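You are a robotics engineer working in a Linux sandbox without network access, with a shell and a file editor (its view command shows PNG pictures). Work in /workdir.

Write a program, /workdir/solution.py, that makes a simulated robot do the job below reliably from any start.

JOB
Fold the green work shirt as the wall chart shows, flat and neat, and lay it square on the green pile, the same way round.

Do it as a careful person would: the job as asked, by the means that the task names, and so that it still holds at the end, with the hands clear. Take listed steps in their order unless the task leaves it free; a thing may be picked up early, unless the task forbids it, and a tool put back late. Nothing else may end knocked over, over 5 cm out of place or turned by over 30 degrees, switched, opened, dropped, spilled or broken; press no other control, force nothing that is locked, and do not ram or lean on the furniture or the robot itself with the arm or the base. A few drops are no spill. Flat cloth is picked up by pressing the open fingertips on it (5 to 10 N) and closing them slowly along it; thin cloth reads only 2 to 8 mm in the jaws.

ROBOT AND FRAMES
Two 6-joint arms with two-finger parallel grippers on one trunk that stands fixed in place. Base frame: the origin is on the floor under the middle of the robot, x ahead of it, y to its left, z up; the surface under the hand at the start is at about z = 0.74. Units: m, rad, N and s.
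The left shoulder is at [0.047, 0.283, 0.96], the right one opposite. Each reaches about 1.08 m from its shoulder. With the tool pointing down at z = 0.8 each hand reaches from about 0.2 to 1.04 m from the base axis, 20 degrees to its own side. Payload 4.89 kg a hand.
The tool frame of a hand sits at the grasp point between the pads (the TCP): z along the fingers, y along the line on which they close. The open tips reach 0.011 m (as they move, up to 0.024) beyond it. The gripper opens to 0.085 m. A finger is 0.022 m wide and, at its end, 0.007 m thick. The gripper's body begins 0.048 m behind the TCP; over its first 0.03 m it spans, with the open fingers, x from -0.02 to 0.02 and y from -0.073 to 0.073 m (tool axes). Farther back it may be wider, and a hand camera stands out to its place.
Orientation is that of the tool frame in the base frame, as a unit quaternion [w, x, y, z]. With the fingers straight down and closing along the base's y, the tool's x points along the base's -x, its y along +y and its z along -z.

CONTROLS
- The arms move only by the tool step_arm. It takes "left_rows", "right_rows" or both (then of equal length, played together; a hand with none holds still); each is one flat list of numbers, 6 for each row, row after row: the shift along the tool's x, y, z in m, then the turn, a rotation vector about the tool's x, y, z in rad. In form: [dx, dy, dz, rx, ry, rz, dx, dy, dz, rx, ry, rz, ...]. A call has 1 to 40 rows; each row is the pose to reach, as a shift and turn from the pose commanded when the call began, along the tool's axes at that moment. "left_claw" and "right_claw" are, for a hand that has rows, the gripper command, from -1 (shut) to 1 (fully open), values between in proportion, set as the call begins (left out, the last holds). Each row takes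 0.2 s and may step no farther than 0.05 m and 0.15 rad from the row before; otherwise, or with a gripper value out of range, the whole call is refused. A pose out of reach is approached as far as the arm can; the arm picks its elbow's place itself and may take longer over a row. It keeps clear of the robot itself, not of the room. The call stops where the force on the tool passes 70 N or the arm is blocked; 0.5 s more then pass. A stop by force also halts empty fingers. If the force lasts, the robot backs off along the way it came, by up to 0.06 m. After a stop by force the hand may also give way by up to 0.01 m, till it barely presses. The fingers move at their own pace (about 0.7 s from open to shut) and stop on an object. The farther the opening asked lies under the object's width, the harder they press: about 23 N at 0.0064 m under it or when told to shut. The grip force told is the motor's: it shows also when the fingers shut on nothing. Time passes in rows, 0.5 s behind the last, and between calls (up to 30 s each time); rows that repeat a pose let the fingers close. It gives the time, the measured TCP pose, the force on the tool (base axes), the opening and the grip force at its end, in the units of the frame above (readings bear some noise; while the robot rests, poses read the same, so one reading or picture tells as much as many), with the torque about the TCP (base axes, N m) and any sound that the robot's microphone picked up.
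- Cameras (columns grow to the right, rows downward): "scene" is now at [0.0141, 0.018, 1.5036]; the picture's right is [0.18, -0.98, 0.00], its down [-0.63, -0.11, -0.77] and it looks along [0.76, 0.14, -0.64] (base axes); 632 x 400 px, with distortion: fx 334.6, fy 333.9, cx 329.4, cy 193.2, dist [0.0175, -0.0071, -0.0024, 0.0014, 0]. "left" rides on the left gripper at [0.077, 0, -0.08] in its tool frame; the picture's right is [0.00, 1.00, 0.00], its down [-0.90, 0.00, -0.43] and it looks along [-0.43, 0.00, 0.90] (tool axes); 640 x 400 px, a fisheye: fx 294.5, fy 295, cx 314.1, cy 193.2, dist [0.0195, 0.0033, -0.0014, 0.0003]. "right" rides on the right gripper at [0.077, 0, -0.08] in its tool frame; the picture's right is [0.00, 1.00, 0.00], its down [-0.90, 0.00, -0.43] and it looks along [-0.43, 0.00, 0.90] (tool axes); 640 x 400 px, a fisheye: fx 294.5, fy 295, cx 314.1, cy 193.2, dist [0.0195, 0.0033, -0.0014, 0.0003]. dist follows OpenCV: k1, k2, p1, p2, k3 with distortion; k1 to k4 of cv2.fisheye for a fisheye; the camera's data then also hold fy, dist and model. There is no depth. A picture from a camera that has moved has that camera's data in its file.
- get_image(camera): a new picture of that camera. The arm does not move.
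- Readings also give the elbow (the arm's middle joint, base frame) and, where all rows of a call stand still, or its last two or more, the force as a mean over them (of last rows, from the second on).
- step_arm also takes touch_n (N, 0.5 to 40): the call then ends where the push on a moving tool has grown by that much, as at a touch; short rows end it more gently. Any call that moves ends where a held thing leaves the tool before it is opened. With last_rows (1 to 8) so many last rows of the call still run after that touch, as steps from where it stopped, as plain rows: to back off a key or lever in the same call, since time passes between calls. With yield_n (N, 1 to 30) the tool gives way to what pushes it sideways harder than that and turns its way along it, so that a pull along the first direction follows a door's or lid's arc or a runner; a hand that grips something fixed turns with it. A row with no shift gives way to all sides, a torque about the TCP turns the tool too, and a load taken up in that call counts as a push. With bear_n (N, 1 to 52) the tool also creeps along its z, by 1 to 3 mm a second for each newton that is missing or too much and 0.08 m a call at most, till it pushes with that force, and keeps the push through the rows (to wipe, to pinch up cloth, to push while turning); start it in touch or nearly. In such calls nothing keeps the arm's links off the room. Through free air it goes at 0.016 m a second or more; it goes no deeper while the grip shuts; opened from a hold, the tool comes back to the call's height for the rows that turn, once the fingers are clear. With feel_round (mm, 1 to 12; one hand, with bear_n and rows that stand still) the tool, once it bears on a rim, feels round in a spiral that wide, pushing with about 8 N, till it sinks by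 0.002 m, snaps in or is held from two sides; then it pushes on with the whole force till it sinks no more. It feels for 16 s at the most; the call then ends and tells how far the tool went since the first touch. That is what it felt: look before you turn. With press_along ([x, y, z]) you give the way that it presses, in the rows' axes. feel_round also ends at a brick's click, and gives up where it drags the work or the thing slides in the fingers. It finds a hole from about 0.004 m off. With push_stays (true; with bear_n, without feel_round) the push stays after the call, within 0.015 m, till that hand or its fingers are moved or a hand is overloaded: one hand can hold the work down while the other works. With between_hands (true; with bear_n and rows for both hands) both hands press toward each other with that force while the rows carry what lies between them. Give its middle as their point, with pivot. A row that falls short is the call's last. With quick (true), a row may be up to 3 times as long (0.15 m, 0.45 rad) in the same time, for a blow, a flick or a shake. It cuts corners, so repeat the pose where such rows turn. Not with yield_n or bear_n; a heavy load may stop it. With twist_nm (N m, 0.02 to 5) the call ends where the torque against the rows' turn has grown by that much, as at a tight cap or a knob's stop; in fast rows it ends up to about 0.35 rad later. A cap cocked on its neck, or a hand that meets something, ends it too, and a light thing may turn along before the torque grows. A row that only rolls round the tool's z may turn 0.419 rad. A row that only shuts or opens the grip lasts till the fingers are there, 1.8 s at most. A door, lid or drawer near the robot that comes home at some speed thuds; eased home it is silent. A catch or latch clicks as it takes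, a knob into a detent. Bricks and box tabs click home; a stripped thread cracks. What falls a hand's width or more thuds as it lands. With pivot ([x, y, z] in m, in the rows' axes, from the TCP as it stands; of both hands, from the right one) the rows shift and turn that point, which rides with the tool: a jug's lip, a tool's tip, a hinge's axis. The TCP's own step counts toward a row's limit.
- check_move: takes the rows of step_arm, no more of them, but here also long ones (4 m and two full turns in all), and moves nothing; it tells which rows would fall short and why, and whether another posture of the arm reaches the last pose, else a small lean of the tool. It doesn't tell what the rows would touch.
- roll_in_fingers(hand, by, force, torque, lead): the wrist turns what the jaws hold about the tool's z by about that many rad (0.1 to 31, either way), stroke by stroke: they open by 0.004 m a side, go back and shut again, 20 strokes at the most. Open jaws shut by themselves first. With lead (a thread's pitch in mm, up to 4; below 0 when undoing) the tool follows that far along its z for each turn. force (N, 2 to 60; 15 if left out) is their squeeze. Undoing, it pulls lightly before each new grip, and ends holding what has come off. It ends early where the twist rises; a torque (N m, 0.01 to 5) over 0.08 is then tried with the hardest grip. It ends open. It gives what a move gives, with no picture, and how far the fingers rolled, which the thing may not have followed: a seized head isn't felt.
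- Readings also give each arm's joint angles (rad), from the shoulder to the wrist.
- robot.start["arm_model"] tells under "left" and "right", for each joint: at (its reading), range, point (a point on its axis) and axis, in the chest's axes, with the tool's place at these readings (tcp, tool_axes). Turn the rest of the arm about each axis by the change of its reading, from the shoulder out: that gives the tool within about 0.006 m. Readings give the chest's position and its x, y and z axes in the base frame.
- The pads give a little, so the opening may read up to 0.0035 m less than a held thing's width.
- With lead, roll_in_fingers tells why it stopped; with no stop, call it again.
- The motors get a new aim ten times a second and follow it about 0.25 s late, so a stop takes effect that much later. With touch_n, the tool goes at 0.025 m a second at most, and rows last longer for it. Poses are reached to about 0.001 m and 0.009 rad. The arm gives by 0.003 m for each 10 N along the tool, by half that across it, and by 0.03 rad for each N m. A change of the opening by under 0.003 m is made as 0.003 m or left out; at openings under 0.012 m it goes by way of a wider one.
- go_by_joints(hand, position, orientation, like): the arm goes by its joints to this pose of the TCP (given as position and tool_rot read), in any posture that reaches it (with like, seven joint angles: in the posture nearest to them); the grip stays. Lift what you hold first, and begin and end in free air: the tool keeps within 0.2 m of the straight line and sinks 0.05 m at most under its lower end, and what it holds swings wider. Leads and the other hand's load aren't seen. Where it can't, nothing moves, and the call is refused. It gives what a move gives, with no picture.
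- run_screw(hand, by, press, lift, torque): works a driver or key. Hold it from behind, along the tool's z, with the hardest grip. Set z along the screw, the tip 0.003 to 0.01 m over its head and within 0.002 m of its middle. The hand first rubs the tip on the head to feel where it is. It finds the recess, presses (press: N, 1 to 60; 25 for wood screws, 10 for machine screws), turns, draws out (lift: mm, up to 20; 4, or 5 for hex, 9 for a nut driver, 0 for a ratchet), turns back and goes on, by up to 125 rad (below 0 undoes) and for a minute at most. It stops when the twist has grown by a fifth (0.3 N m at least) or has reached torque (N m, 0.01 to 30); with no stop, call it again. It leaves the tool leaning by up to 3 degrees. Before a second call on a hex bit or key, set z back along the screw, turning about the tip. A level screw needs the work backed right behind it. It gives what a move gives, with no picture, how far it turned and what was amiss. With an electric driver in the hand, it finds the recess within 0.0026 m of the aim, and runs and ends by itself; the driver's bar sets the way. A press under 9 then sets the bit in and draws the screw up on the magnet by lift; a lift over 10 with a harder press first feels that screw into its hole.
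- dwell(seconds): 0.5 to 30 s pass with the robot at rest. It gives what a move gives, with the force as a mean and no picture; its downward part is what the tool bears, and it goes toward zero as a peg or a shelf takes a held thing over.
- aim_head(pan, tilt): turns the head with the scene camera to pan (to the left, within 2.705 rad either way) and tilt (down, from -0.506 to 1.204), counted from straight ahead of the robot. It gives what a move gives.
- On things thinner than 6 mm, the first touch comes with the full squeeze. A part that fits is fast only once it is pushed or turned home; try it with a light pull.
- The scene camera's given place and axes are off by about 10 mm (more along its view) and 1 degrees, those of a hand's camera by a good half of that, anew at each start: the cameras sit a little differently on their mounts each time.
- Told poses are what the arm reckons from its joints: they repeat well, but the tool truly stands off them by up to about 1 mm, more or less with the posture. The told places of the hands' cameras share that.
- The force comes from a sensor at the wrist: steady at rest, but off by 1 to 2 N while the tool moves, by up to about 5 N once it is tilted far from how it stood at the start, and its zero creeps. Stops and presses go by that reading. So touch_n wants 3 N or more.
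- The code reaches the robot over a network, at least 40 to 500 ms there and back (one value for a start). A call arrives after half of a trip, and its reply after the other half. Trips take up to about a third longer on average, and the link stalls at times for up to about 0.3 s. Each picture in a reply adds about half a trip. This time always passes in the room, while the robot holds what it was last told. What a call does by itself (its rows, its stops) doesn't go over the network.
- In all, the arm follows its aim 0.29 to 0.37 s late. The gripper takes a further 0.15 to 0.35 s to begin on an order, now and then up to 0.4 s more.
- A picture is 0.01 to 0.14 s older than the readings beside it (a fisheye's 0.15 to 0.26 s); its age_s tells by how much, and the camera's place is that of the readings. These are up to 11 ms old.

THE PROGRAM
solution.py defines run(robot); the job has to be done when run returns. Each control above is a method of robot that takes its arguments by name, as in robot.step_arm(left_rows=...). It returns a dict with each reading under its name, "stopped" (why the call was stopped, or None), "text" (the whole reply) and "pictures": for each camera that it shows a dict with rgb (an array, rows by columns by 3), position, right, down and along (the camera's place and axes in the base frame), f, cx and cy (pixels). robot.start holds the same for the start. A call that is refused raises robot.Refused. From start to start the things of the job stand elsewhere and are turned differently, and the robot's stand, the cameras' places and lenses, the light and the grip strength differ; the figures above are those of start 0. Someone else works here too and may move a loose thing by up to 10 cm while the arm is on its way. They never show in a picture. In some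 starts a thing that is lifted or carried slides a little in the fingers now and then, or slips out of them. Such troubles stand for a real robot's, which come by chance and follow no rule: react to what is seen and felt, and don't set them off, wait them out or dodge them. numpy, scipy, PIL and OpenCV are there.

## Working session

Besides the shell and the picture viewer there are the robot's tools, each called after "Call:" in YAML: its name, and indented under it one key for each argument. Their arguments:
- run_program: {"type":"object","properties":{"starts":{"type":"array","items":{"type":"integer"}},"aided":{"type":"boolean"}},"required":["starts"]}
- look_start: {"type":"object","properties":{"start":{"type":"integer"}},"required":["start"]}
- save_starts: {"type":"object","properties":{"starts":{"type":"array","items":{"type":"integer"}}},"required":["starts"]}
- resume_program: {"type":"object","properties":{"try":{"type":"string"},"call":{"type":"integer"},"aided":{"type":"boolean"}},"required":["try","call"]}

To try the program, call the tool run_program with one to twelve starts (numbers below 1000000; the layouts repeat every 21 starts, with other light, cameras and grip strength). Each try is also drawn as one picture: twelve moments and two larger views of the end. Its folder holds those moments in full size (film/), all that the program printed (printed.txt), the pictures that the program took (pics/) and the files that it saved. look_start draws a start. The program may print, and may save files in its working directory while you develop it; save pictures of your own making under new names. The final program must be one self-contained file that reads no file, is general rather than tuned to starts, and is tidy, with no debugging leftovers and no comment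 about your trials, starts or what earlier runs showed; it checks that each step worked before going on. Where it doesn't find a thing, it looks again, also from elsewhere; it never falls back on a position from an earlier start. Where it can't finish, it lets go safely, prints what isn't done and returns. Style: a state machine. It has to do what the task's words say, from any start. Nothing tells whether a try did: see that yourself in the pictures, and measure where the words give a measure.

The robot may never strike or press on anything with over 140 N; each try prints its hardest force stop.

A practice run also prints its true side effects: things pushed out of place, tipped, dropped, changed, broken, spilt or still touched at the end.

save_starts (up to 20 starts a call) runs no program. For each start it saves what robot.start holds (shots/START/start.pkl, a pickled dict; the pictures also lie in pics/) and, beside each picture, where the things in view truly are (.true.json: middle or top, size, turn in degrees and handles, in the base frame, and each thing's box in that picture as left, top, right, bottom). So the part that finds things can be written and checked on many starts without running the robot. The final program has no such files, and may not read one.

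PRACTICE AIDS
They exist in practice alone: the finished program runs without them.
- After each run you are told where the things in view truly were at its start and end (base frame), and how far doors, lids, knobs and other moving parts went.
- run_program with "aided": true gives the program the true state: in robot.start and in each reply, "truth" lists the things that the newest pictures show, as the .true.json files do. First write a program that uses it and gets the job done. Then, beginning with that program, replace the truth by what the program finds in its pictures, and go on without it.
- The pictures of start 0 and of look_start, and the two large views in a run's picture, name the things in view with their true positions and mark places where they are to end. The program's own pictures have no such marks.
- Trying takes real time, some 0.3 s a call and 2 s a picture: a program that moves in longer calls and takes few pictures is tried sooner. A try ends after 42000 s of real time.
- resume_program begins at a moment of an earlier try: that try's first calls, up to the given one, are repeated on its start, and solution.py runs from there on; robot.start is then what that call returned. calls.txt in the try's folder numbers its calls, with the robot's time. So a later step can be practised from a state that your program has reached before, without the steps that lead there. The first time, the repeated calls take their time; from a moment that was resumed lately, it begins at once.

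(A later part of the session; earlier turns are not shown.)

```bash
cd /workdir; ls; wc -l src/*; cat build.sh; cat src/s3_motion.py
```

```text
build.sh
built.py
dev
pics
runs
shots
sim
solution.py
src
start0
    0 src/extra.py
  168 src/s1_geom.py
  369 src/s2_vision.py
  268 src/s3_motion.py
  661 src/s4_states.py
  224 src/s9_debug.py
    4 src/variants.py
 1694 total
#!/bin/bash
# build.sh [debug [run state key=value...]|final]
cd /workdir; cat src/s1_geom.py src/s2_vision.py src/s3_motion.py src/s4_states.py > /workdir/built.py
if [ "$1" = debug ]; then shift; python dev/mkdebug.py "$@"; elif [ "$1" = final ]; then cp built.py solution.py; fi


# ---------------------------------------------------------------- motion

PINCH_OPENING, FULL_OPENING = 0.045, 0.085
TIP_TRAVEL = 0.013
CLOTH_STIFFNESS = 150.0
LEANS = np.array([(0.0, 0.0)] + [size * heading(a) for size in np.arange(0.12, 1.5, 0.12)
                                 for a in np.linspace(0, 2 * np.pi, 8 + 2 * int(size * 14), endpoint=False)])


class Aim:
    """Where the fingertips go, the hand's yaw, the lean wished for, and whether it must be kept along the jaws."""

    def __init__(self, position, yaw, lean=(0.0, 0.0), level=False):
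        self.position, self.yaw, self.lean, self.level = np.asarray(position, float), yaw, vec(*lean), level

    def turned(self, angle):
        return Aim(self.position, self.yaw + angle, self.lean, self.level)

    def shifted(self, x, y, z):
        return Aim(self.position + [x, y, z], self.yaw, self.lean, self.level)


def as_stops(paths):
    return [dict(zip(paths, aims)) for aims in zip(*paths.values())]


class Arms:
    """Plans and plays the moves of both arms, clear of the room and of each other.

    A stop is a dict with an Aim for each hand that moves. While a hand holds cloth, the half turns
    chosen at its pinch are added to the yaw of its aims.
    """

    def __init__(self, robot, room):
        self.robot, self.room, self.state = robot, room, dict(robot.start)
        self.position, self.lean = {}, {}
        self.yaw, self.half_turns = dict.fromkeys(HANDS, 0.0), dict.fromkeys(HANDS, 0.0)
        self.shut, self.strokes, self.misses = set(), {}, 0
        for hand in HANDS:
            self.read_pose(hand, with_turn=True)

    def measured(self, hand):
        w, x, y, z = self.state[hand + '_tool_rot']
        frame = Rotation.from_quat([x, y, z, w]).as_matrix()
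        return self.state[hand + '_position'] + FINGERTIP * frame[:, 2], frame

    def read_pose(self, hand, with_turn=False):
        self.position[hand], frame = self.measured(hand)
        if with_turn:
            lean = self.lean[hand] = unit(frame[:2, 2]) * np.arccos(np.clip(-frame[2, 2], -1, 1))
            self.yaw[hand] += wrap(angle_of(-(turn([-lean[1], lean[0], 0]) @ frame)[:, 0]) - self.yaw[hand])

    def frame(self, hand):
        return tool_frame(self.yaw[hand], self.lean[hand])

    def place(self, hand):
        return self.position[hand][:2]

    def height(self, hand):
        return self.position[hand][2] - TABLE

    def here(self, hand):
        return Aim(self.position[hand], self.yaw[hand] - self.half_turns[hand], self.lean[hand])

    def holds(self, hand):
        return hand in self.shut and 0.0006 < self.state[hand + '_gripper_width'] < 0.03

    def balls(self, hand):
        return arm_shape(hand, self.position[hand], self.frame(hand)[None])[0][0]

    def best_lean(self, hand, aim, others=None, previous=None):
        """The lean that suits an aim best: (lean, the arm's balls, shortfall in m, cost)."""
        if aim.level:
            closing = left_of(heading(aim.yaw))
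            leans = np.arange(-1.0, 1.01, 0.05)[:, None] * heading(aim.yaw) + (aim.lean @ closing) * closing
        else:
            leans = np.vstack([LEANS, aim.lean])
        balls, stretch, sideways, roll = arm_shape(hand, aim.position, tool_frame(aim.yaw, leans))
        gap = (self.room.clearance(balls[:, 2:-1]) - BALL_RADII[2:-1]).min(1)
        roll += 2 * np.pi * np.round((angle_of(aim.position - arm_base(hand)) - aim.yaw - roll) / (2 * np.pi))
        short = np.maximum(stretch - STRETCH, 0) * 3 + np.maximum(0.19 - stretch, 0) + np.maximum(-gap, 0)
        short += np.maximum(0.17 - np.linalg.norm(balls[:, HUB_BALL, :2] - arm_base(hand)[:2], axis=1), 0)
        short += 0.2 * np.maximum(abs(sideways) - 0.88, 0) + 0.1 * np.maximum(abs(roll) - 2.98, 0)
        crowding = np.maximum(0.015 - gap, 0)
        if others is not None:
            squares = (balls ** 2).sum(2)[:, :, None] + (others ** 2).sum(1) - 2 * balls @ others.T
            apart = (np.sqrt(np.maximum(squares, 0)) - BALL_RADII[:, None] - BALL_RADII).min((1, 2))
            short += np.maximum(0.015 - apart, 0)
            crowding += 0.5 * np.maximum(0.05 - apart, 0)
        cost = 200 * short + 12 * crowding + 8 * np.maximum(stretch - 0.78, 0) + ((leans - aim.lean) ** 2).sum(1)
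        if previous is not None:
            cost += 0.3 * ((leans - previous) ** 2).sum(1)
        best = np.argmin(cost)
        return leans[best], balls[best], short[best], cost[best]

    def settle(self, stop, previous=None):
        """Leans for the hands at one stop: (leans, shortfall, cost)."""
        balls = {hand: None if hand in stop else self.balls(hand) for hand in HANDS}
        found = {}
        for hand in (list(stop) * 2)[:2 * len(stop) - 1]:
            found[hand] = self.best_lean(hand, stop[hand], balls[OTHER[hand]], previous and previous[hand])
            balls[hand] = found[hand][1]
        return ({hand: f[0] for hand, f in found.items()},
                sum(f[2] for f in found.values()), sum(f[3] for f in found.values()))

    def choose_half_turns(self, stops):
        """Half a turn makes no difference to a pinch: (cost, shortfall at the pinch, half turns that suit best)."""
        choices, weights = [], vec(4.0, *[1.0] * (len(stops) - 1))
        for hand, first in stops[0].items():
            scored = []
            for extra in np.pi * np.arange(-3, 4):
                if abs(first.yaw + extra - angle_of(first.position - arm_base(hand))) < 3.3:
                    cost = weights @ [self.best_lean(hand, stop[hand].turned(extra))[3] for stop in stops]
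                    scored.append((cost + 0.04 * abs(first.yaw + extra - self.yaw[hand]), extra))
            choices.append(sorted(scored)[:2])
        results = []
        for choice in itertools.product(*choices):
            extras = {**self.half_turns, **{hand: extra for hand, (_, extra) in zip(stops[0], choice)}}
            settled = [self.settle({hand: aim.turned(extras[hand]) for hand, aim in stop.items()}) for stop in stops]
            turning = sum(abs(aim.yaw + extras[hand] - self.yaw[hand]) for hand, aim in stops[0].items())
            results.append((weights @ [s[2] for s in settled] + 0.04 * turning, settled[0][1], extras))
        return min(results, key=lambda result: result[0])

    def move(self, stops, speed=0.5, wait=0, rest=0, opening=None):
        """Take the hands through the stops together, with still rows before (wait) and after (rest)."""
        hands = list(stops[0])
        track = {hand: [(self.position[hand], self.yaw[hand], self.lean[hand])] * (1 + wait) for hand in hands}
        for stop in stops:
            stop = {hand: stop[hand].turned(self.half_turns[hand]) for hand in hands}
            begin = {hand: track[hand][-1] for hand in hands}
            legs = int(np.ceil(max(max(norm(stop[hand].position - begin[hand][0]) / 0.2,
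                                       abs(stop[hand].yaw - begin[hand][1]), 0.01) for hand in hands)))
            for leg in range(1, legs + 1):
                t = leg / legs
                now = {hand: Aim(begin[hand][0] * (1 - t) + aim.position * t, begin[hand][1] * (1 - t) + aim.yaw * t,
                                 aim.lean * t, aim.level and leg == legs) for hand, aim in stop.items()}
                last = {hand: track[hand][-1] for hand in hands}
                leans = self.settle(now, {hand: last[hand][2] for hand in hands})[0]
                ends = {hand: (now[hand].position, now[hand].yaw, leans[hand]) for hand in hands}
                rows = max(max(norm(ends[hand][0] - last[hand][0]) / (0.2 * speed),
                               np.hypot(ends[hand][1] - last[hand][1], norm(ends[hand][2] - last[hand][2])) / 0.33)
                           for hand in hands)
                rows = max(1, int(np.ceil(rows - 0.03)))
                for hand in hands:
                    track[hand] += [tuple(a + (b - a) * row / rows for a, b in zip(last[hand], ends[hand]))
                                    for row in range(1, rows + 1)]
        track = {hand: track[hand][1:] + track[hand][-1:] * rest for hand in hands}
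        for first in range(0, len(track[hands[0]]), 40):
            self.play({hand: poses[first:first + 40] for hand, poses in track.items()}, opening)
        if rest:
            for hand in hands:
                self.read_pose(hand)

    def play(self, track, opening=None, **feel):
        """One call: rows for a track of poses. With a stop by feel, the hands must not turn in it."""
        call = dict(feel)
        for hand, poses in track.items():
            start = self.frame(hand)
            origin = self.position[hand] - FINGERTIP * start[:, 2]
            frames = [tool_frame(yaw, lean) for _, yaw, lean in poses]
            rows = np.array([np.r_[start.T @ (pose[0] - FINGERTIP * frame[:, 2] - origin), turn_between(start, frame)]
                             for pose, frame in zip(poses, frames)])
            steps = np.diff(np.vstack([np.zeros(6), rows]), axis=0).reshape(-1, 2, 3)
            if (np.linalg.norm(steps, axis=2) > [0.049, 0.148]).any():
                call['quick'] = True
            call[hand + '_rows'] = rows.ravel().tolist()
            if hand in self.shut:
                call[hand + '_claw'] = -1.0
            elif opening:
                call[hand + '_claw'] = float(np.clip(opening / 0.0425 - 1, -1, 1))
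        self.state.update(self.robot.step_arm(**call))
        trouble = None if feel else self.state['stopped']
        if trouble and 'left the tool' in trouble and not self.shut:
            for hand in track:
                self.read_pose(hand, with_turn=True)
            return self.move([{hand: Aim(*poses[-1]).turned(-self.half_turns[hand]) for hand, poses in track.items()}],
                             0.3, opening=opening)
        for hand, poses in track.items():
            self.position[hand], self.yaw[hand], self.lean[hand] = poses[-1]
            if not feel and not trouble and norm(self.measured(hand)[0] - self.position[hand]) > 0.025:
                trouble = f'the {hand} hand fell short of its aim'
        for hand in track:
            if feel or trouble:
                self.read_pose(hand, with_turn=bool(trouble))
        empty = [hand for hand in self.shut if not self.holds(hand) and not ('bear_n' in feel and hand in track)]
        if empty or trouble:
            raise Trouble(f'the {empty[0]} hand is empty' if empty else trouble)

    def within_reach(self, hand, aim):
        """The aim, turned a little if the hand cannot reach it as it is."""
        for twist in (0.0, 0.2, -0.2, 0.4, -0.4):
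            if min(self.best_lean(hand, aim.turned(twist + extra))[2] for extra in np.pi * np.arange(-2, 3)) < 0.005:
                return aim.turned(twist)
        return aim

    def set_down(self, spots, later=(), opening=PINCH_OPENING):
        """Press the open fingertips on the cloth at these aims; later are the stops to come."""
        _, short, half_turns = self.choose_half_turns([spots, *later])
        if short > 0.02:
            raise Unlike('the cloth is out of reach')
        self.half_turns = half_turns
        shorter = TIP_TRAVEL * (opening / FULL_OPENING) ** 2
        self.move([{hand: aim.shifted(0, 0, rise - shorter) for hand, aim in spots.items()}
                   for rise in (0.115, 0.035, 0.01, 0.001)], speed=0.55, opening=opening)
        for _ in range(3):
            if min(self.state[hand + '_wrist_force'][2] for hand in spots) < 4.0:
                self.press(spots, rows=3)

    def pinch(self, spots, later=(), opening=PINCH_OPENING):
        """Set the fingertips down and shut them on the cloth."""
        self.set_down({hand: self.within_reach(hand, aim) for hand, aim in spots.items()}, later, opening)
        self.shut.update(spots)
        self.press(spots)
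        for hand in spots:
            if not 0.0018 < self.state[hand + '_gripper_width'] < 0.03:
                self.misses += 1
                raise Missed(f'the {hand} hand did not catch the cloth')
        self.misses = 0

    def press(self, hands, force=6.5, rows=1, shift=(0.0, 0.0)):
        """Bear on what lies under the fingertips, and slide it by a shift."""
        self.play({hand: [(self.position[hand] + np.r_[shift, 0.0] * row / rows, self.yaw[hand], self.lean[hand])
                          for row in range(1, rows + 1)] for hand in hands}, bear_n=force)

    def pat(self, stops):
        """At each of these stops the open fingertips press the cloth flat."""
        self.half_turns = self.choose_half_turns(stops[:1])[2]
        for stop in stops:
            self.move(as_stops({hand: [self.here(hand).shifted(0, 0, 0.04), aim.shifted(0, 0, 0.04), aim]
                                for hand, aim in stop.items()}), 0.25, opening=PINCH_OPENING)
            self.press(stop, PAT_FORCE)

    def plan_stroke(self, *steps):
        """How both hands smooth the cloth when they let go: each step is a shift and the share of the lean that is left."""
        self.strokes = dict.fromkeys(HANDS, steps)

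    def let_go(self, hands, then=()):
        """Open these hands, make the planned stroke or else draw back, lift them and go on to further stops."""
        self.shut.difference_update(hands)
        self.half_turns.update(dict.fromkeys(hands, 0.0))
        stops = as_stops({hand: [Aim(self.position[hand] + shift, self.yaw[hand], self.lean[hand] * share)
                                 for shift, share in self.strokes.pop(hand, [(-0.03 * self.frame(hand)[:, 2], 1.0)])]
                          for hand in hands})
        line = self.place(LEFT) - self.place(RIGHT)
        apart = unit(line) * np.clip(0.16 - norm(line) / 2, 0.0, 0.08)
        self.move([*stops, {hand: aim.shifted(*(SIDE[hand] * apart), 0.09) for hand, aim in stops[-1].items()}, *then],
                  wait=3, rest=2 * bool(then), opening=PINCH_OPENING)

    def tension(self):
        """The pull between the hands (N) and their distance."""
        line = self.position[LEFT] - self.position[RIGHT]
        forces = vec(*self.state['right_wrist_force']) - self.state['left_wrist_force']
        return float(forces @ unit(line)) / 2, norm(line)

    def stretch(self, most):
        """Part the hands till the cloth between them is taut; gives the distance at which it barely is."""
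        for _ in range(3):
            pull, distance = self.tension()
            if pull > 2.0 or distance > most - 0.004:
                break
            way = unit(self.position[LEFT] - self.position[RIGHT])
            steps = np.linspace(0, (most - distance) / 2, 6)[1:]
            self.play({hand: [(self.position[hand] + SIDE[hand] * step * way, self.yaw[hand], self.lean[hand])
                              for step in steps] for hand in HANDS}, touch_n=3.0)
        pull, distance = self.tension()
        return distance - max(pull - 1.2, 0.0) / CLOTH_STIFFNESS
```

```bash
cd /workdir; sed -n 1,420p src/s4_states.py
```

```text
# ---------------------------------------------------------------- ways of the hands

QUARTER = np.pi / 2
CORNER_INSET, EDGE_INSET = 0.021, 0.018
LAY_SPEED = 0.25
NEAREST_X, LEFTMOST_HEM = 0.3, 0.35
VIEWPOINTS = (((0.0, 0.0), 0.42), ((-0.05, 0.04), 0.48), ((0.06, -0.03), 0.45))


def vantage(hand, target, yaw=0.0, height=0.42):
    """An aim from which the hand's camera has a place in the middle of its clear field."""
    base, front = arm_base(hand)[:2], heading(yaw)
    place = base + unit(target - base) * np.clip(span(hand, target), 0.4, 0.76)
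    ahead, aside = np.arctan(vec((target - place) @ front + 0.077, (target - place) @ left_of(front)) / (height + 0.1))
    return Aim(above(place, height), yaw, (ahead - 0.21) * front + aside / 2 * left_of(front))


class Hold:
    """Both hands on one edge of the cloth, the left one higher by rise. Its angle points from right to left."""

    def __init__(self, room, width, left_twist, right_twist, rise=0.0):
        self.room, self.width, self.twist = room, width, {LEFT: left_twist, RIGHT: right_twist}
        self.rise = {LEFT: rise, RIGHT: 0.0}

    def at(self, middle, height, angle=QUARTER, lean=(0.0, 0.0)):
        half = np.sqrt(self.width ** 2 - self.rise[LEFT] ** 2) / 2 * heading(angle)
        places = {hand: middle + SIDE[hand] * half for hand in HANDS}
        return {hand: Aim(above(place, max(height + self.rise[hand], self.room.ground(place) + 0.022)),
                          angle + self.twist[hand], lean) for hand, place in places.items()}

    def lay(self, end, way, length, angle=QUARTER, floor=0.0, lean=0.0, drag=0.04, height=0.022):
        """Stops that lay a hanging sheet out along a way, trailing its lower edge by drag before it stays."""
        flat = length + 0.022 - height
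        return [self.at(end - (flat + drag) * way, floor + length + 0.03, angle),
                self.at(end - (flat - 0.05) * way, floor + length - 0.03, angle),
                self.at(end - 0.4 * flat * way, floor + height + 0.44 * flat, angle),
                self.at(end - 0.05 * way, floor + height + 0.04, angle, -0.7 * lean * way),
                self.at(end, floor + height, angle, -lean * way)]


def fold_arc(room, grip, way, travel, top, end_height, lean):
    """Aims that carry a pinched edge over a fold, a given distance along a way."""
    aims = []
    for share in np.linspace(0, 1, 7)[1:]:
        place = grip.position[:2] + way * travel / 2 * (1 - np.cos(np.pi * share))
        height = max(room.ground(place) + end_height, top * travel * np.sin(np.pi * share))
        aims.append(Aim(above(place, height), grip.yaw, -lean * way * share ** 1.5))
    return aims


# ---------------------------------------------------------------- the job

class Job:
    """The state machine. Each state is a method that returns the next one, or None when all is done."""

    def __init__(self, robot):
        self.robot, self.room, self.eyes = robot, Room(), Eyes(robot)
        self.arms = Arms(robot, self.room)
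        self.shirt_at, self.packet, self.fold_to_shoulders, self.pile_home = None, None, None, None
        self.keeper, self.slides, self.failures = LEFT, 0, 0
        self.done, self.after_return, self.has_looked, self.viewpoint = False, None, False, 0

    def run(self, state):
        while state:
            self.has_looked = False
            try:
                state, self.viewpoint = state(), 0
            except (Trouble, Unlike, self.robot.Refused) as problem:
                print(f'{state.__name__}: {problem}')
                if isinstance(problem, Unlike) and self.has_looked and self.viewpoint + 1 < len(VIEWPOINTS):
                    self.viewpoint += 1
                else:
                    self.failures, self.viewpoint = self.failures + 1, 0
                    state = self.recovery(state, problem)
        print('The shirt lies folded on the pile.' if self.done else 'Not done: the shirt does not lie folded on the pile.')
        if self.pile_is_away():
            print('Not done: the pile is not back in its place.')

    # -- helpers

    def spot(self, point, inward, inset, height=0.003, near=0.0):
        """A pinch at an inset from a tip or an edge, closing across the way into the cloth; deeper after a miss."""
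        return Aim(above(point + (inset + 0.005 * self.arms.misses) * inward, height),
                   near + wrap(angle_of(inward) - near), level=True)

    def hanging(self, top, kind):
        """The depths under a point at which the head's camera sees a kind of surface, one for each small patch."""
        view, window = self.eyes.view('scene'), cells((-0.12, 0.1), (0.12, top[2] - TABLE), 0.005)
        points = (top + np.dstack([0 * window[..., 0], window * [1, -1]])).astype('f4')
        return window[opened(cv2.remap(view.kinds, *view.pixels(points), cv2.INTER_NEAREST) == kind, 1), 1]

    def look(self, targets, inward=0.0):
        """Views of a place by each of these hands, turned inward by an angle; they first let go of what they hold."""
        self.has_looked, (shift, height) = True, VIEWPOINTS[self.viewpoint]
        stop = {hand: vantage(hand, vec(*target) + shift, -SIDE[hand] * inward, height) for hand, target in targets.items()}
        if any(hand in self.arms.shut or self.arms.height(hand) < 0.15 for hand in stop):
            self.arms.let_go(list(stop), [stop])
        else:
            self.arms.half_turns.update(dict.fromkeys(stop, 0.0))
            self.arms.move([stop], rest=2, opening=PINCH_OPENING)
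        return [self.eyes.view(hand) for hand in stop]

    def inspect(self):
        """The shirt's shape where it was last known to lie, seen by both hands."""
        shape = Shape(self.look({hand: self.shirt_at + [0.0, 0.17 * SIDE[hand]] for hand in HANDS}, QUARTER), self.room)
        self.shirt_at = shape.middle
        return shape

    def middle_of_strip(self):
        room = self.room
        return vec(max(room.front + 0.3, 0.55), np.clip(-0.06, room.right() + 0.17, room.left - 0.3))

    def hem_hold(self, width=0.42):
        return Hold(self.room, width, -0.75 * np.pi, -0.25 * np.pi)

    # -- states

    def survey(self):
        """Calibrate the hand cameras and find the table, the pile and the shirt."""
        room, views = self.room, [self.eyes.first[hand] for hand in HANDS]
        for aside in (0.0, -0.08, 0.08):
            for stop in ({LEFT: Aim((0.46, 0.24 + aside, 1.16), 0.0, (-0.22, 0.0)),
                          RIGHT: Aim((0.52, -0.3 + aside, 1.18), 0.0, (-0.05, -0.1))},
                         {LEFT: Aim((0.6, 0.2 + aside, 1.12), -1.5),
                          RIGHT: Aim((0.6, -0.26 + aside, 1.12), 1.5, (0.0, -0.15))}):
                self.arms.move([stop], rest=3)
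                views += [self.eyes.view(hand) for hand in HANDS]
            if calibrate(views, self.eyes.mounts) and find_room(views, room):
                room.pile = find_pile(views, cells((room.front, room.wall), (room.back, 0.3)))
            if room.pile:
                break
        else:
            raise Unlike('the pile is not in sight')
        find_clutter(views, room)
        self.shirt_at = Shape(views, room).middle
        self.robot.aim_head(pan=angle_of(self.middle_of_strip()), tilt=0.62)
        return self.take_heap

    def doubled_hold(self):
        """The hold in which the shirt hangs doubled, and the stop at which it is stretched."""
        hold = Hold(self.room, 0.5, -1.1 * np.pi, 0.0)
        return hold, hold.at(vec(max(self.room.front + 0.18, 0.46), self.middle_of_strip()[1] + 0.03), 0.54)

    def take_heap(self):
        """The right hand takes the chest by its print, and the left hand the hem corner farthest from it."""
        shape = self.inspect()
        gear = shape.find_print(0.025)
        expect(gear is not None, 'the print does not show')
        tip, inward = shape.tip(lambda points: np.linalg.norm(points - gear.middle, axis=1), 0.03)
        away = unit(gear.middle - tip)
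        rim = shape.tip(lambda points: points @ away)[0] - gear.middle
        chest = gear.middle + (rim / 2 if norm(rim) < 0.08 else 0.0)
        hang = self.doubled_hold()[1]
        self.arms.pinch({LEFT: self.spot(tip - TAB[1] * left_of(inward), heading(angle_of(inward) + TAB[2]), TAB[0], 0.004, near=-1.0),
                         RIGHT: self.spot(chest, -away, 0.0, 0.012, near=2.0)},
                        [hang, {**hang, LEFT: self.hem_hold().at(self.middle_of_strip(), 0.7)[LEFT]}], TAB[3])
        return self.lay_half_folded

    def lay_doubled(self, least):
        """Stretch the shirt between the hands and lay it down, what hangs lowest nearest to the robot."""
        arms, room, (hold, hang) = self.arms, self.room, self.doubled_hold()
        low = min(arms.height(hand) for hand in HANDS)
        arms.move([{hand: arms.here(hand).shifted(0, 0, max(low + 0.15 - arms.height(hand), 0)) for hand in HANDS},
                   hang], 0.4, rest=2)
        hold.width = arms.stretch(0.82) - 0.005
        expect(hold.width > least, 'the hands do not hold the right places')
        y, height = (min(room.left - 0.09, 0.25), 0.022) if hold.width < 0.635 else (room.left + 0.03, 0.18)
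        x = min(max(room.front + 0.08, 0.36) + 0.49 - height, farthest_x(LEFT, y, 1.0))
        arms.move(hold.lay(vec(x, y - hold.width / 2), vec(1.0, 0.0), 0.43, height=height), LAY_SPEED)

    def lay_half_folded(self):
        """Stretched from a hem corner to the chest or the collar, the shirt hangs with its other hem corner lowest."""
        self.lay_doubled(0.52)
        return self.take_second_corner

    def take_second_corner(self):
        arms, held = self.arms, self.arms.place(LEFT)
        shape = Shape(self.look({RIGHT: held + [arms.height(LEFT) - 0.32, -0.25]}), self.room)
        tip, inward = shape.tip(lambda points: points @ heading(0.9 * np.pi))
        expect(0.35 < norm(tip - held) + arms.height(LEFT) < 0.56, 'the second hem corner has not come out')
        arms.pinch({RIGHT: self.spot(tip, inward, CORNER_INSET)}, [self.hem_hold().at(self.middle_of_strip(), 0.7)])
        return self.hang_by_hem

    def hang_by_hem(self):
        """Hung by both hem corners the shirt falls open; it is then laid chest up, hem toward the robot."""
        arms, hold, middle = self.arms, self.hem_hold(), self.middle_of_strip()
        line = arms.place(LEFT) - arms.place(RIGHT)
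        between = (arms.place(LEFT) + arms.place(RIGHT)) / 2
        hold.width = min(hold.width, norm(line))
        lifted = hold.at((between + middle) / 2, 0.45, QUARTER + wrap(angle_of(line) - QUARTER) / 2)
        hold.width = 0.41
        arms.move([{hand: arms.here(hand).shifted(0, 0, 0.15) for hand in HANDS}, lifted, hold.at(middle, 0.76)], 0.4, rest=2)
        hold.width = arms.stretch(0.53)
        expect(0.4 < hold.width < 0.497, 'the hands do not hold the two hem corners')
        hold.width -= 0.005
        pale = self.hanging((arms.position[LEFT] + arms.position[RIGHT]) / 2, PALE)
        if (abs(pale - PRINT_AT - 0.02) < 0.1).sum() > 64:
            return self.swap_hands
        stops = hold.lay(vec(NEAREST_X, middle[1]), vec(-1.0, 0.0), COLLAR_AT, drag=0.06, height=0.14)
        arms.move(stops[:1], 0.35)
        arms.move(stops[1:], LAY_SPEED)
        return self.take_shoulder

    def side_hold(self, width=0.58):
        """The hold by a hem corner and its shoulder, and where the hands' middle ends laying the shirt."""
        end = vec(max(self.room.front + 0.08, 0.39), min(self.room.left - 0.04, LEFTMOST_HEM) - width / 2)
        return Hold(self.room, width, -np.pi, 0.0, FIRST_RISE), end

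    def take_shoulder(self):
        """The right hand moves from its corner to where the first side fold meets the shoulder."""
        arms, hem = self.arms, self.arms.place(LEFT)
        shape = Shape(self.look({RIGHT: hem + [0.46, -0.2]}), self.room)
        gear = shape.find_print(CLOTH_HEIGHT)
        expect(gear is not None, 'the chest does not show')
        up = heading(0.0 if gear.spin is None else gear.angle_near(0.0))
        left = left_of(up)
        collar = shape.tip(lambda points: points @ (up + 0.15 * left) - ((points - gear.middle) @ left < 0.0))[0]
        rim = shape.outline[shape.free & ((shape.outline - collar) @ left > 0.02)]
        rim = rim[abs(np.linalg.norm(rim - collar, axis=1) - COLLAR_TO_FOLD) < 0.003]
        expect(len(rim) and norm(collar - gear.middle - (COLLAR_AT - PRINT_AT) * up - 0.07 * left) < 0.06,
               'the shoulder does not lie open')
        grip = self.spot(rim[np.argmax(rim @ up)], -up, EDGE_INSET, near=np.pi)
        hold, end = self.side_hold()
        stops = hold.lay(end, vec(-1.0, 0.0), 0.5)
        arms.pinch({RIGHT: grip}, [stops[0], stops[-1]])
        return self.lay_face_down

    def lay_face_down(self):
        """Hung by hem corner and shoulder, the shirt is laid chest down, and that side is folded in."""
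        arms, (hold, end) = self.arms, self.side_hold()
        line = arms.place(LEFT) - arms.place(RIGHT)
        between, angle = (arms.place(LEFT) + arms.place(RIGHT)) / 2, np.pi + wrap(angle_of(line) - np.pi)
        hold.width = min(norm(line), 0.57)
        goal = vec(self.middle_of_strip()[0] + 0.08, end[1] - 0.01)
        arms.move([hold.at(between + (goal - between) * share, height, angle + (QUARTER - angle) * share)
                   for share, height in ((0.0, 0.12), (0.25, 0.38), (0.6, 0.54), (1.0, 0.56))], 0.4, rest=2)
        hold, end = self.side_hold(arms.stretch(0.71) - 0.01)
        expect(0.57 < hold.width < 0.68, 'the hands do not hold hem corner and shoulder')
        across = vec(1.0, 0.0)
        stops = hold.lay(end, -across, 0.5, drag=0.02)
        for aim in (stop[LEFT] for stop in stops):
            aim.position[0] = min(aim.position[0], farthest_x(LEFT, aim.position[1], 1.0))
        shoulder, corner = stops[-1][RIGHT], stops[-1][LEFT]
        stops += [{RIGHT: shoulder, LEFT: Aim(above(corner.position[:2] + share * (FIRST_RISE + 0.01) * across, height),
                                              corner.yaw, -lean * across)}
                  for share, height, lean in ((0.65, 0.052, 0.4), (1.0, 0.022, 0.6))]
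        arms.move(stops[:1], 0.35)
        arms.move(stops[1:], LAY_SPEED)
        self.shirt_at = end + [0.2, -0.02]
        return self.smooth_first_side

    def measure_from_hem(self, shape):
        """For a shirt with its hem to the left: the near hem corner and the ways to the collar and across."""
        corner = shape.tip(lambda points: points @ vec(-1.0, 1.0))[0]
        point, up = shape.edge(corner, vec(0.0, -1.0), vec(-1.0, 0.0), 0.05, 0.5)
        across = left_of(up)
        hem = shape.profile(point, across, -up, 0.03, 0.25)
        expect(len(hem) >= 6, 'the hem is not in sight')
        return point - up * np.median(hem[:, 1]), up, across

    def smooth_first_side(self):
        """The left hand moves from the corner to the fold. Lifted by the fold, side and sleeve fall smooth."""
        arms, shoulder = self.arms, self.arms.place(RIGHT)
        shape = Shape(self.look({LEFT: self.shirt_at + [-0.05, 0.2]}, QUARTER), self.room)
        origin, up, across = self.measure_from_hem(shape)
        expect(0.275 < (shape.tip(lambda points: points @ (across - up))[0] - origin) @ across < 0.41,
               'the first side is not folded in')
        grip = self.spot(origin + 0.016 * up, across, 0.015).turned(-QUARTER)
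        hem = grip.position[:2]
        end = vec(min(hem[0], shoulder[0]) - 0.02, (hem[1] + shoulder[1]) / 2)
        stops = Hold(self.room, norm(hem - shoulder), -np.pi, 0.0).lay(end, vec(-1.0, 0.0), 0.24, lean=0.5, drag=0.025)
        arms.pinch({LEFT: grip}, [stops[0], stops[-1]])
        arms.move([{hand: arms.here(hand).shifted(0.03, 0, 0.05) for hand in HANDS}, *stops], LAY_SPEED)
        arms.plan_stroke((vec(-0.05, 0.0, 0.0), 1.0))
        return self.fold_second_side

    def fold_second_side(self):
        """The far hem corner and the far sleeve are carried over toward the robot."""
        shape = self.inspect()
        origin, up, across = self.measure_from_hem(shape)
        corner = shape.tip(lambda points: points @ (across - up))[0]
        sleeve = shape.tip(lambda points: points @ (across + 0.25 * up))
        gear = shape.find_print(CLOTH_HEIGHT)
        expect(0.305 < (corner - origin) @ across < 0.41 and 0.41 < (sleeve[0] - origin) @ across < 0.56
               and (gear is None or gear.spin is None), 'the shirt does not lie face down with one side in')
        grips = {LEFT: self.spot(corner + 0.014 * up, -across, 0.02, near=-np.pi).turned(QUARTER),
                 RIGHT: self.spot(*sleeve, 0.024, near=np.pi).turned(-QUARTER)}
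        stops = as_stops({hand: fold_arc(self.room, grip, -across,
                                         2 * ((grip.position[:2] - origin) @ across - STRIP_WIDTH) - SIDE_LOSS[hand], 0.38, 0.024, 0.6)
                          for hand, grip in grips.items()})
        self.arms.pinch(grips, stops[2::3])
        self.arms.move(stops, LAY_SPEED)
        self.arms.plan_stroke((np.r_[-0.05 * across, 0.0], 1.0))
        self.shirt_at = origin + up * COLLAR_AT / 2 + across * STRIP_WIDTH / 2
        return self.fold_hem_up

    def hem_path(self, grips, up, drag):
        """Stops that carry the hem over. Lifting it first draws the whole shirt a given distance toward its hem."""
        paths = {}
        for hand, grip in grips.items():
            apart = (grip.position - grips[OTHER[hand]].position)[:2]
            taut = grip.shifted(*(unit(apart) * HEM_SPREAD / 2), 0)
            drawn = taut.shifted(*(-drag * up), 0)
            paths[hand] = [taut.shifted(0, 0, 0.015), Aim(drawn.position + [*(HEM_DRAWS * up), HEM_LIFT], grip.yaw),
                           *fold_arc(self.room, drawn, up, HEM_TRAVEL - apart @ up, 0.46, HEM_H, HEM_LEAN)[2:]]
        return as_stops(paths)

    def fold_hem_up(self):
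        """Both hem corners are carried over to the shoulders, as far from the pile as the arms allow."""
        arms, shape = self.arms, self.inspect()
        origin, up, across = self.measure_from_hem(shape)
        widths = shape.profile(origin, up, across, 0.03, 0.45)[:, 1]
        expect(len(widths) >= 20 and np.percentile(abs(widths - STRIP_WIDTH), 90) < 0.035,
               'the sides are not folded to width')
        up = unit(up + shape.edge(origin, up, across, 0.03, 0.5)[1])
        across = left_of(up)
        corners = [self.spot(shape.tip(lambda points: points @ (sign * across - up))[0] - sign * HEM_GRIP[0] * across,
                             up, HEM_GRIP[1], 0.005).turned(QUARTER) for sign in (-1, 1)]
        hem = origin + across * STRIP_WIDTH / 2
        self.packet = Box(hem + up * (COLLAR_AT - FOLDED_LENGTH / 2), angle_of(up), FOLDED_LENGTH, STRIP_WIDTH)
        wanted = max(self.lack_of_room(), 1.15 * (span(LEFT, hem + HEM_TRAVEL * up) - 0.98), HEM_DRAWS)
        plans = []
        for grips in (dict(zip(HANDS, corners)), dict(zip(HANDS, corners[::-1]))):
            for drag in np.arange(wanted, 0.06, -0.025):
                stops = self.hem_path(grips, up, drag)
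                plans.append((arms.choose_half_turns([grips, stops[1], stops[-1]])[0] - 4 * drag, grips, stops, drag))
        _, grips, stops, drag = min(plans, key=lambda plan: plan[0])
        arms.pinch(grips, [stops[1], stops[-1]], HEM_GRIP[2])
        arms.move(stops, LAY_SPEED)
        arms.plan_stroke(*((np.r_[ahead * up, -down], share) for ahead, down, share in HEM_STROKE))
        self.shirt_at = self.packet.at(-drag, 0.0)
        return self.measure_packet

    def find_pile_again(self, views):
        """The pile may have been moved; keep the newer sight of it if it is a clear one."""
        pile = self.room.pile
        gear = find_print(views, cells(pile.middle - 0.22, pile.middle + 0.22), pile.gear.height)
        if gear and gear.spin is not None:
            self.room.pile = pile.following(gear)

    def measure_packet(self):
        """Find the packet by its folded edge, and see whether both hands can lay it on the pile."""
        room = self.room
        views = self.look({LEFT: self.shirt_at + [0.0, 0.12],
                           RIGHT: (self.shirt_at + [0.0, -0.25] + room.pile.middle) / 2}, QUARTER)
        self.find_pile_again(views)
        shape = Shape(views, room)
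        corner = shape.tip(lambda points: points @ vec(-1.0, 1.0))[0]
        point, across = shape.edge(corner, vec(1.0, 0.0), vec(0.0, 1.0), 0.03, 0.24)
        up = -left_of(across)
        sides = [shape.profile(point, up, sign * across, 0.02, 0.14)[:, 1] for sign in (-1, 1)]
        expect(min(len(side) for side in sides) >= 5, 'the packet is not in sight')
        near, far = -np.median(sides[0]), np.median(sides[1])
        expect(abs(far - near - STRIP_WIDTH) < 0.035, 'the packet is not of the right width')
        self.shirt_at = point + across * (near + far) / 2 + up * FOLDED_LENGTH / 2
        self.packet = Box(self.shirt_at, angle_of(up), FOLDED_LENGTH, far - near)
        if self.lack_of_room() > 0.025:
            return self.make_room
        if norm(self.shift_into_reach()) > 0.025:
            return self.fetch_pile
        rims = [shape.profile(self.packet.at(-FOLDED_LENGTH / 2, sign * (self.packet.width / 2 - SH_INSET)),
                              across, up, -0.01, 0.011)[:, 1] for sign in (-1, 1)]
        expect(all(len(rim) and 0.31 < np.median(rim) < 0.38 for rim in rims), 'the shoulders do not lie flat')
        self.fold_to_shoulders = np.mean([np.median(rim) for rim in rims])
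        return self.turn_over

    def shift_into_reach(self):
        """How far the pile must be slid, first sideways and then toward the robot, for the left hand to reach over it."""
        room, pile = self.room, self.room.pile
        place, steps = pile.at(pile.length / 2, pile.width / 2 - 0.03), np.arange(0.0, 0.5, 0.005)
        shift = vec(0.0, 0.0)
        for way, most in ((pile.across, room.left - 0.43 - room.right()),
                          (-pile.along, pile.middle[0] - pile.length / 2 - max(room.front - 0.09, 0.345))):
            if span(LEFT, place + shift) > 1.02:
                needed = next((step for step in steps if span(LEFT, place + shift + step * way) < 0.98), most)
                shift += max(min(needed, most), 0.0) * way
        return shift

    def lack_of_room(self):
        """How far the packet must go to the left to lie clear of the pile, once that is within reach."""
        pile_edge = self.room.right() + self.shift_into_reach()[1]
        corners = self.packet.corners()[:, 1]
        return min(pile_edge + 0.05 - corners.min(), self.room.left - 0.035 - corners.max())

    def folded_edge(self, inset):
        """Pinches across the packet's folded edge, at an inset from its sides, and the hold that they make."""
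        packet = self.packet
        grips = {hand: self.spot(packet.at(-packet.length / 2, -SIDE[hand] * (packet.width / 2 - inset)), packet.along,
                                 0.012, 0.01, near=-QUARTER).turned(SIDE[hand] * QUARTER) for hand in HANDS}
        return grips, Hold(self.room, packet.width - 2 * inset, -np.pi, -2 * np.pi)

    def make_room(self):
        """The packet is drawn to the left by its folded edge."""
        packet, (grips, hold) = self.packet, self.folded_edge(0.04)
        start, lack = packet.at(0.012 - packet.length / 2, 0.0), self.lack_of_room()
        stops = [hold.at(start, 0.03, packet.angle + 3 * QUARTER),
                 hold.at(start + [0.0, lack - 0.015], 0.024, np.pi, (0.0, -0.5))]
        self.arms.pinch(grips, stops[1:])
        self.arms.move(stops, 0.2)
        self.arms.plan_stroke((vec(0.0, 0.04, 0.008), 1.0))
        self.shirt_at = packet.middle + [0.0, lack]
        return self.measure_packet

    def slide_pile(self, shift, lean):
        """The right hand's open fingers push the pile square to one side, as far as the shift goes that way."""
        arms, pile = self.arms, self.room.pile
        expect(self.slides < 8, 'the pile does not go where it is pushed')
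        self.slides += 1
        way, size = max(((sign * way, size) for way, size in ((pile.along, pile.length), (pile.across, pile.width))
                         for sign in (-1, 1)), key=lambda side: side[0] @ shift)
        touch, travel = pile.middle - (size / 2 + 0.011) * way, float(way @ shift)

        def at(distance, height):
            return {RIGHT: Aim(above(touch + distance * way, height), angle_of(way), lean * way, level=True)}
        arms.move([{LEFT: vantage(LEFT, vec(0.55, 0.35), -QUARTER)}])
        _, short, arms.half_turns = arms.choose_half_turns([at(-0.02, -0.002), at(travel, -0.002)])
        expect(short < 0.02, 'the side of the pile is out of reach')
        arms.move([at(0.0, 0.16), at(-0.02, 0.07), at(-0.02, -0.002)], 0.35, opening=FULL_OPENING)
```

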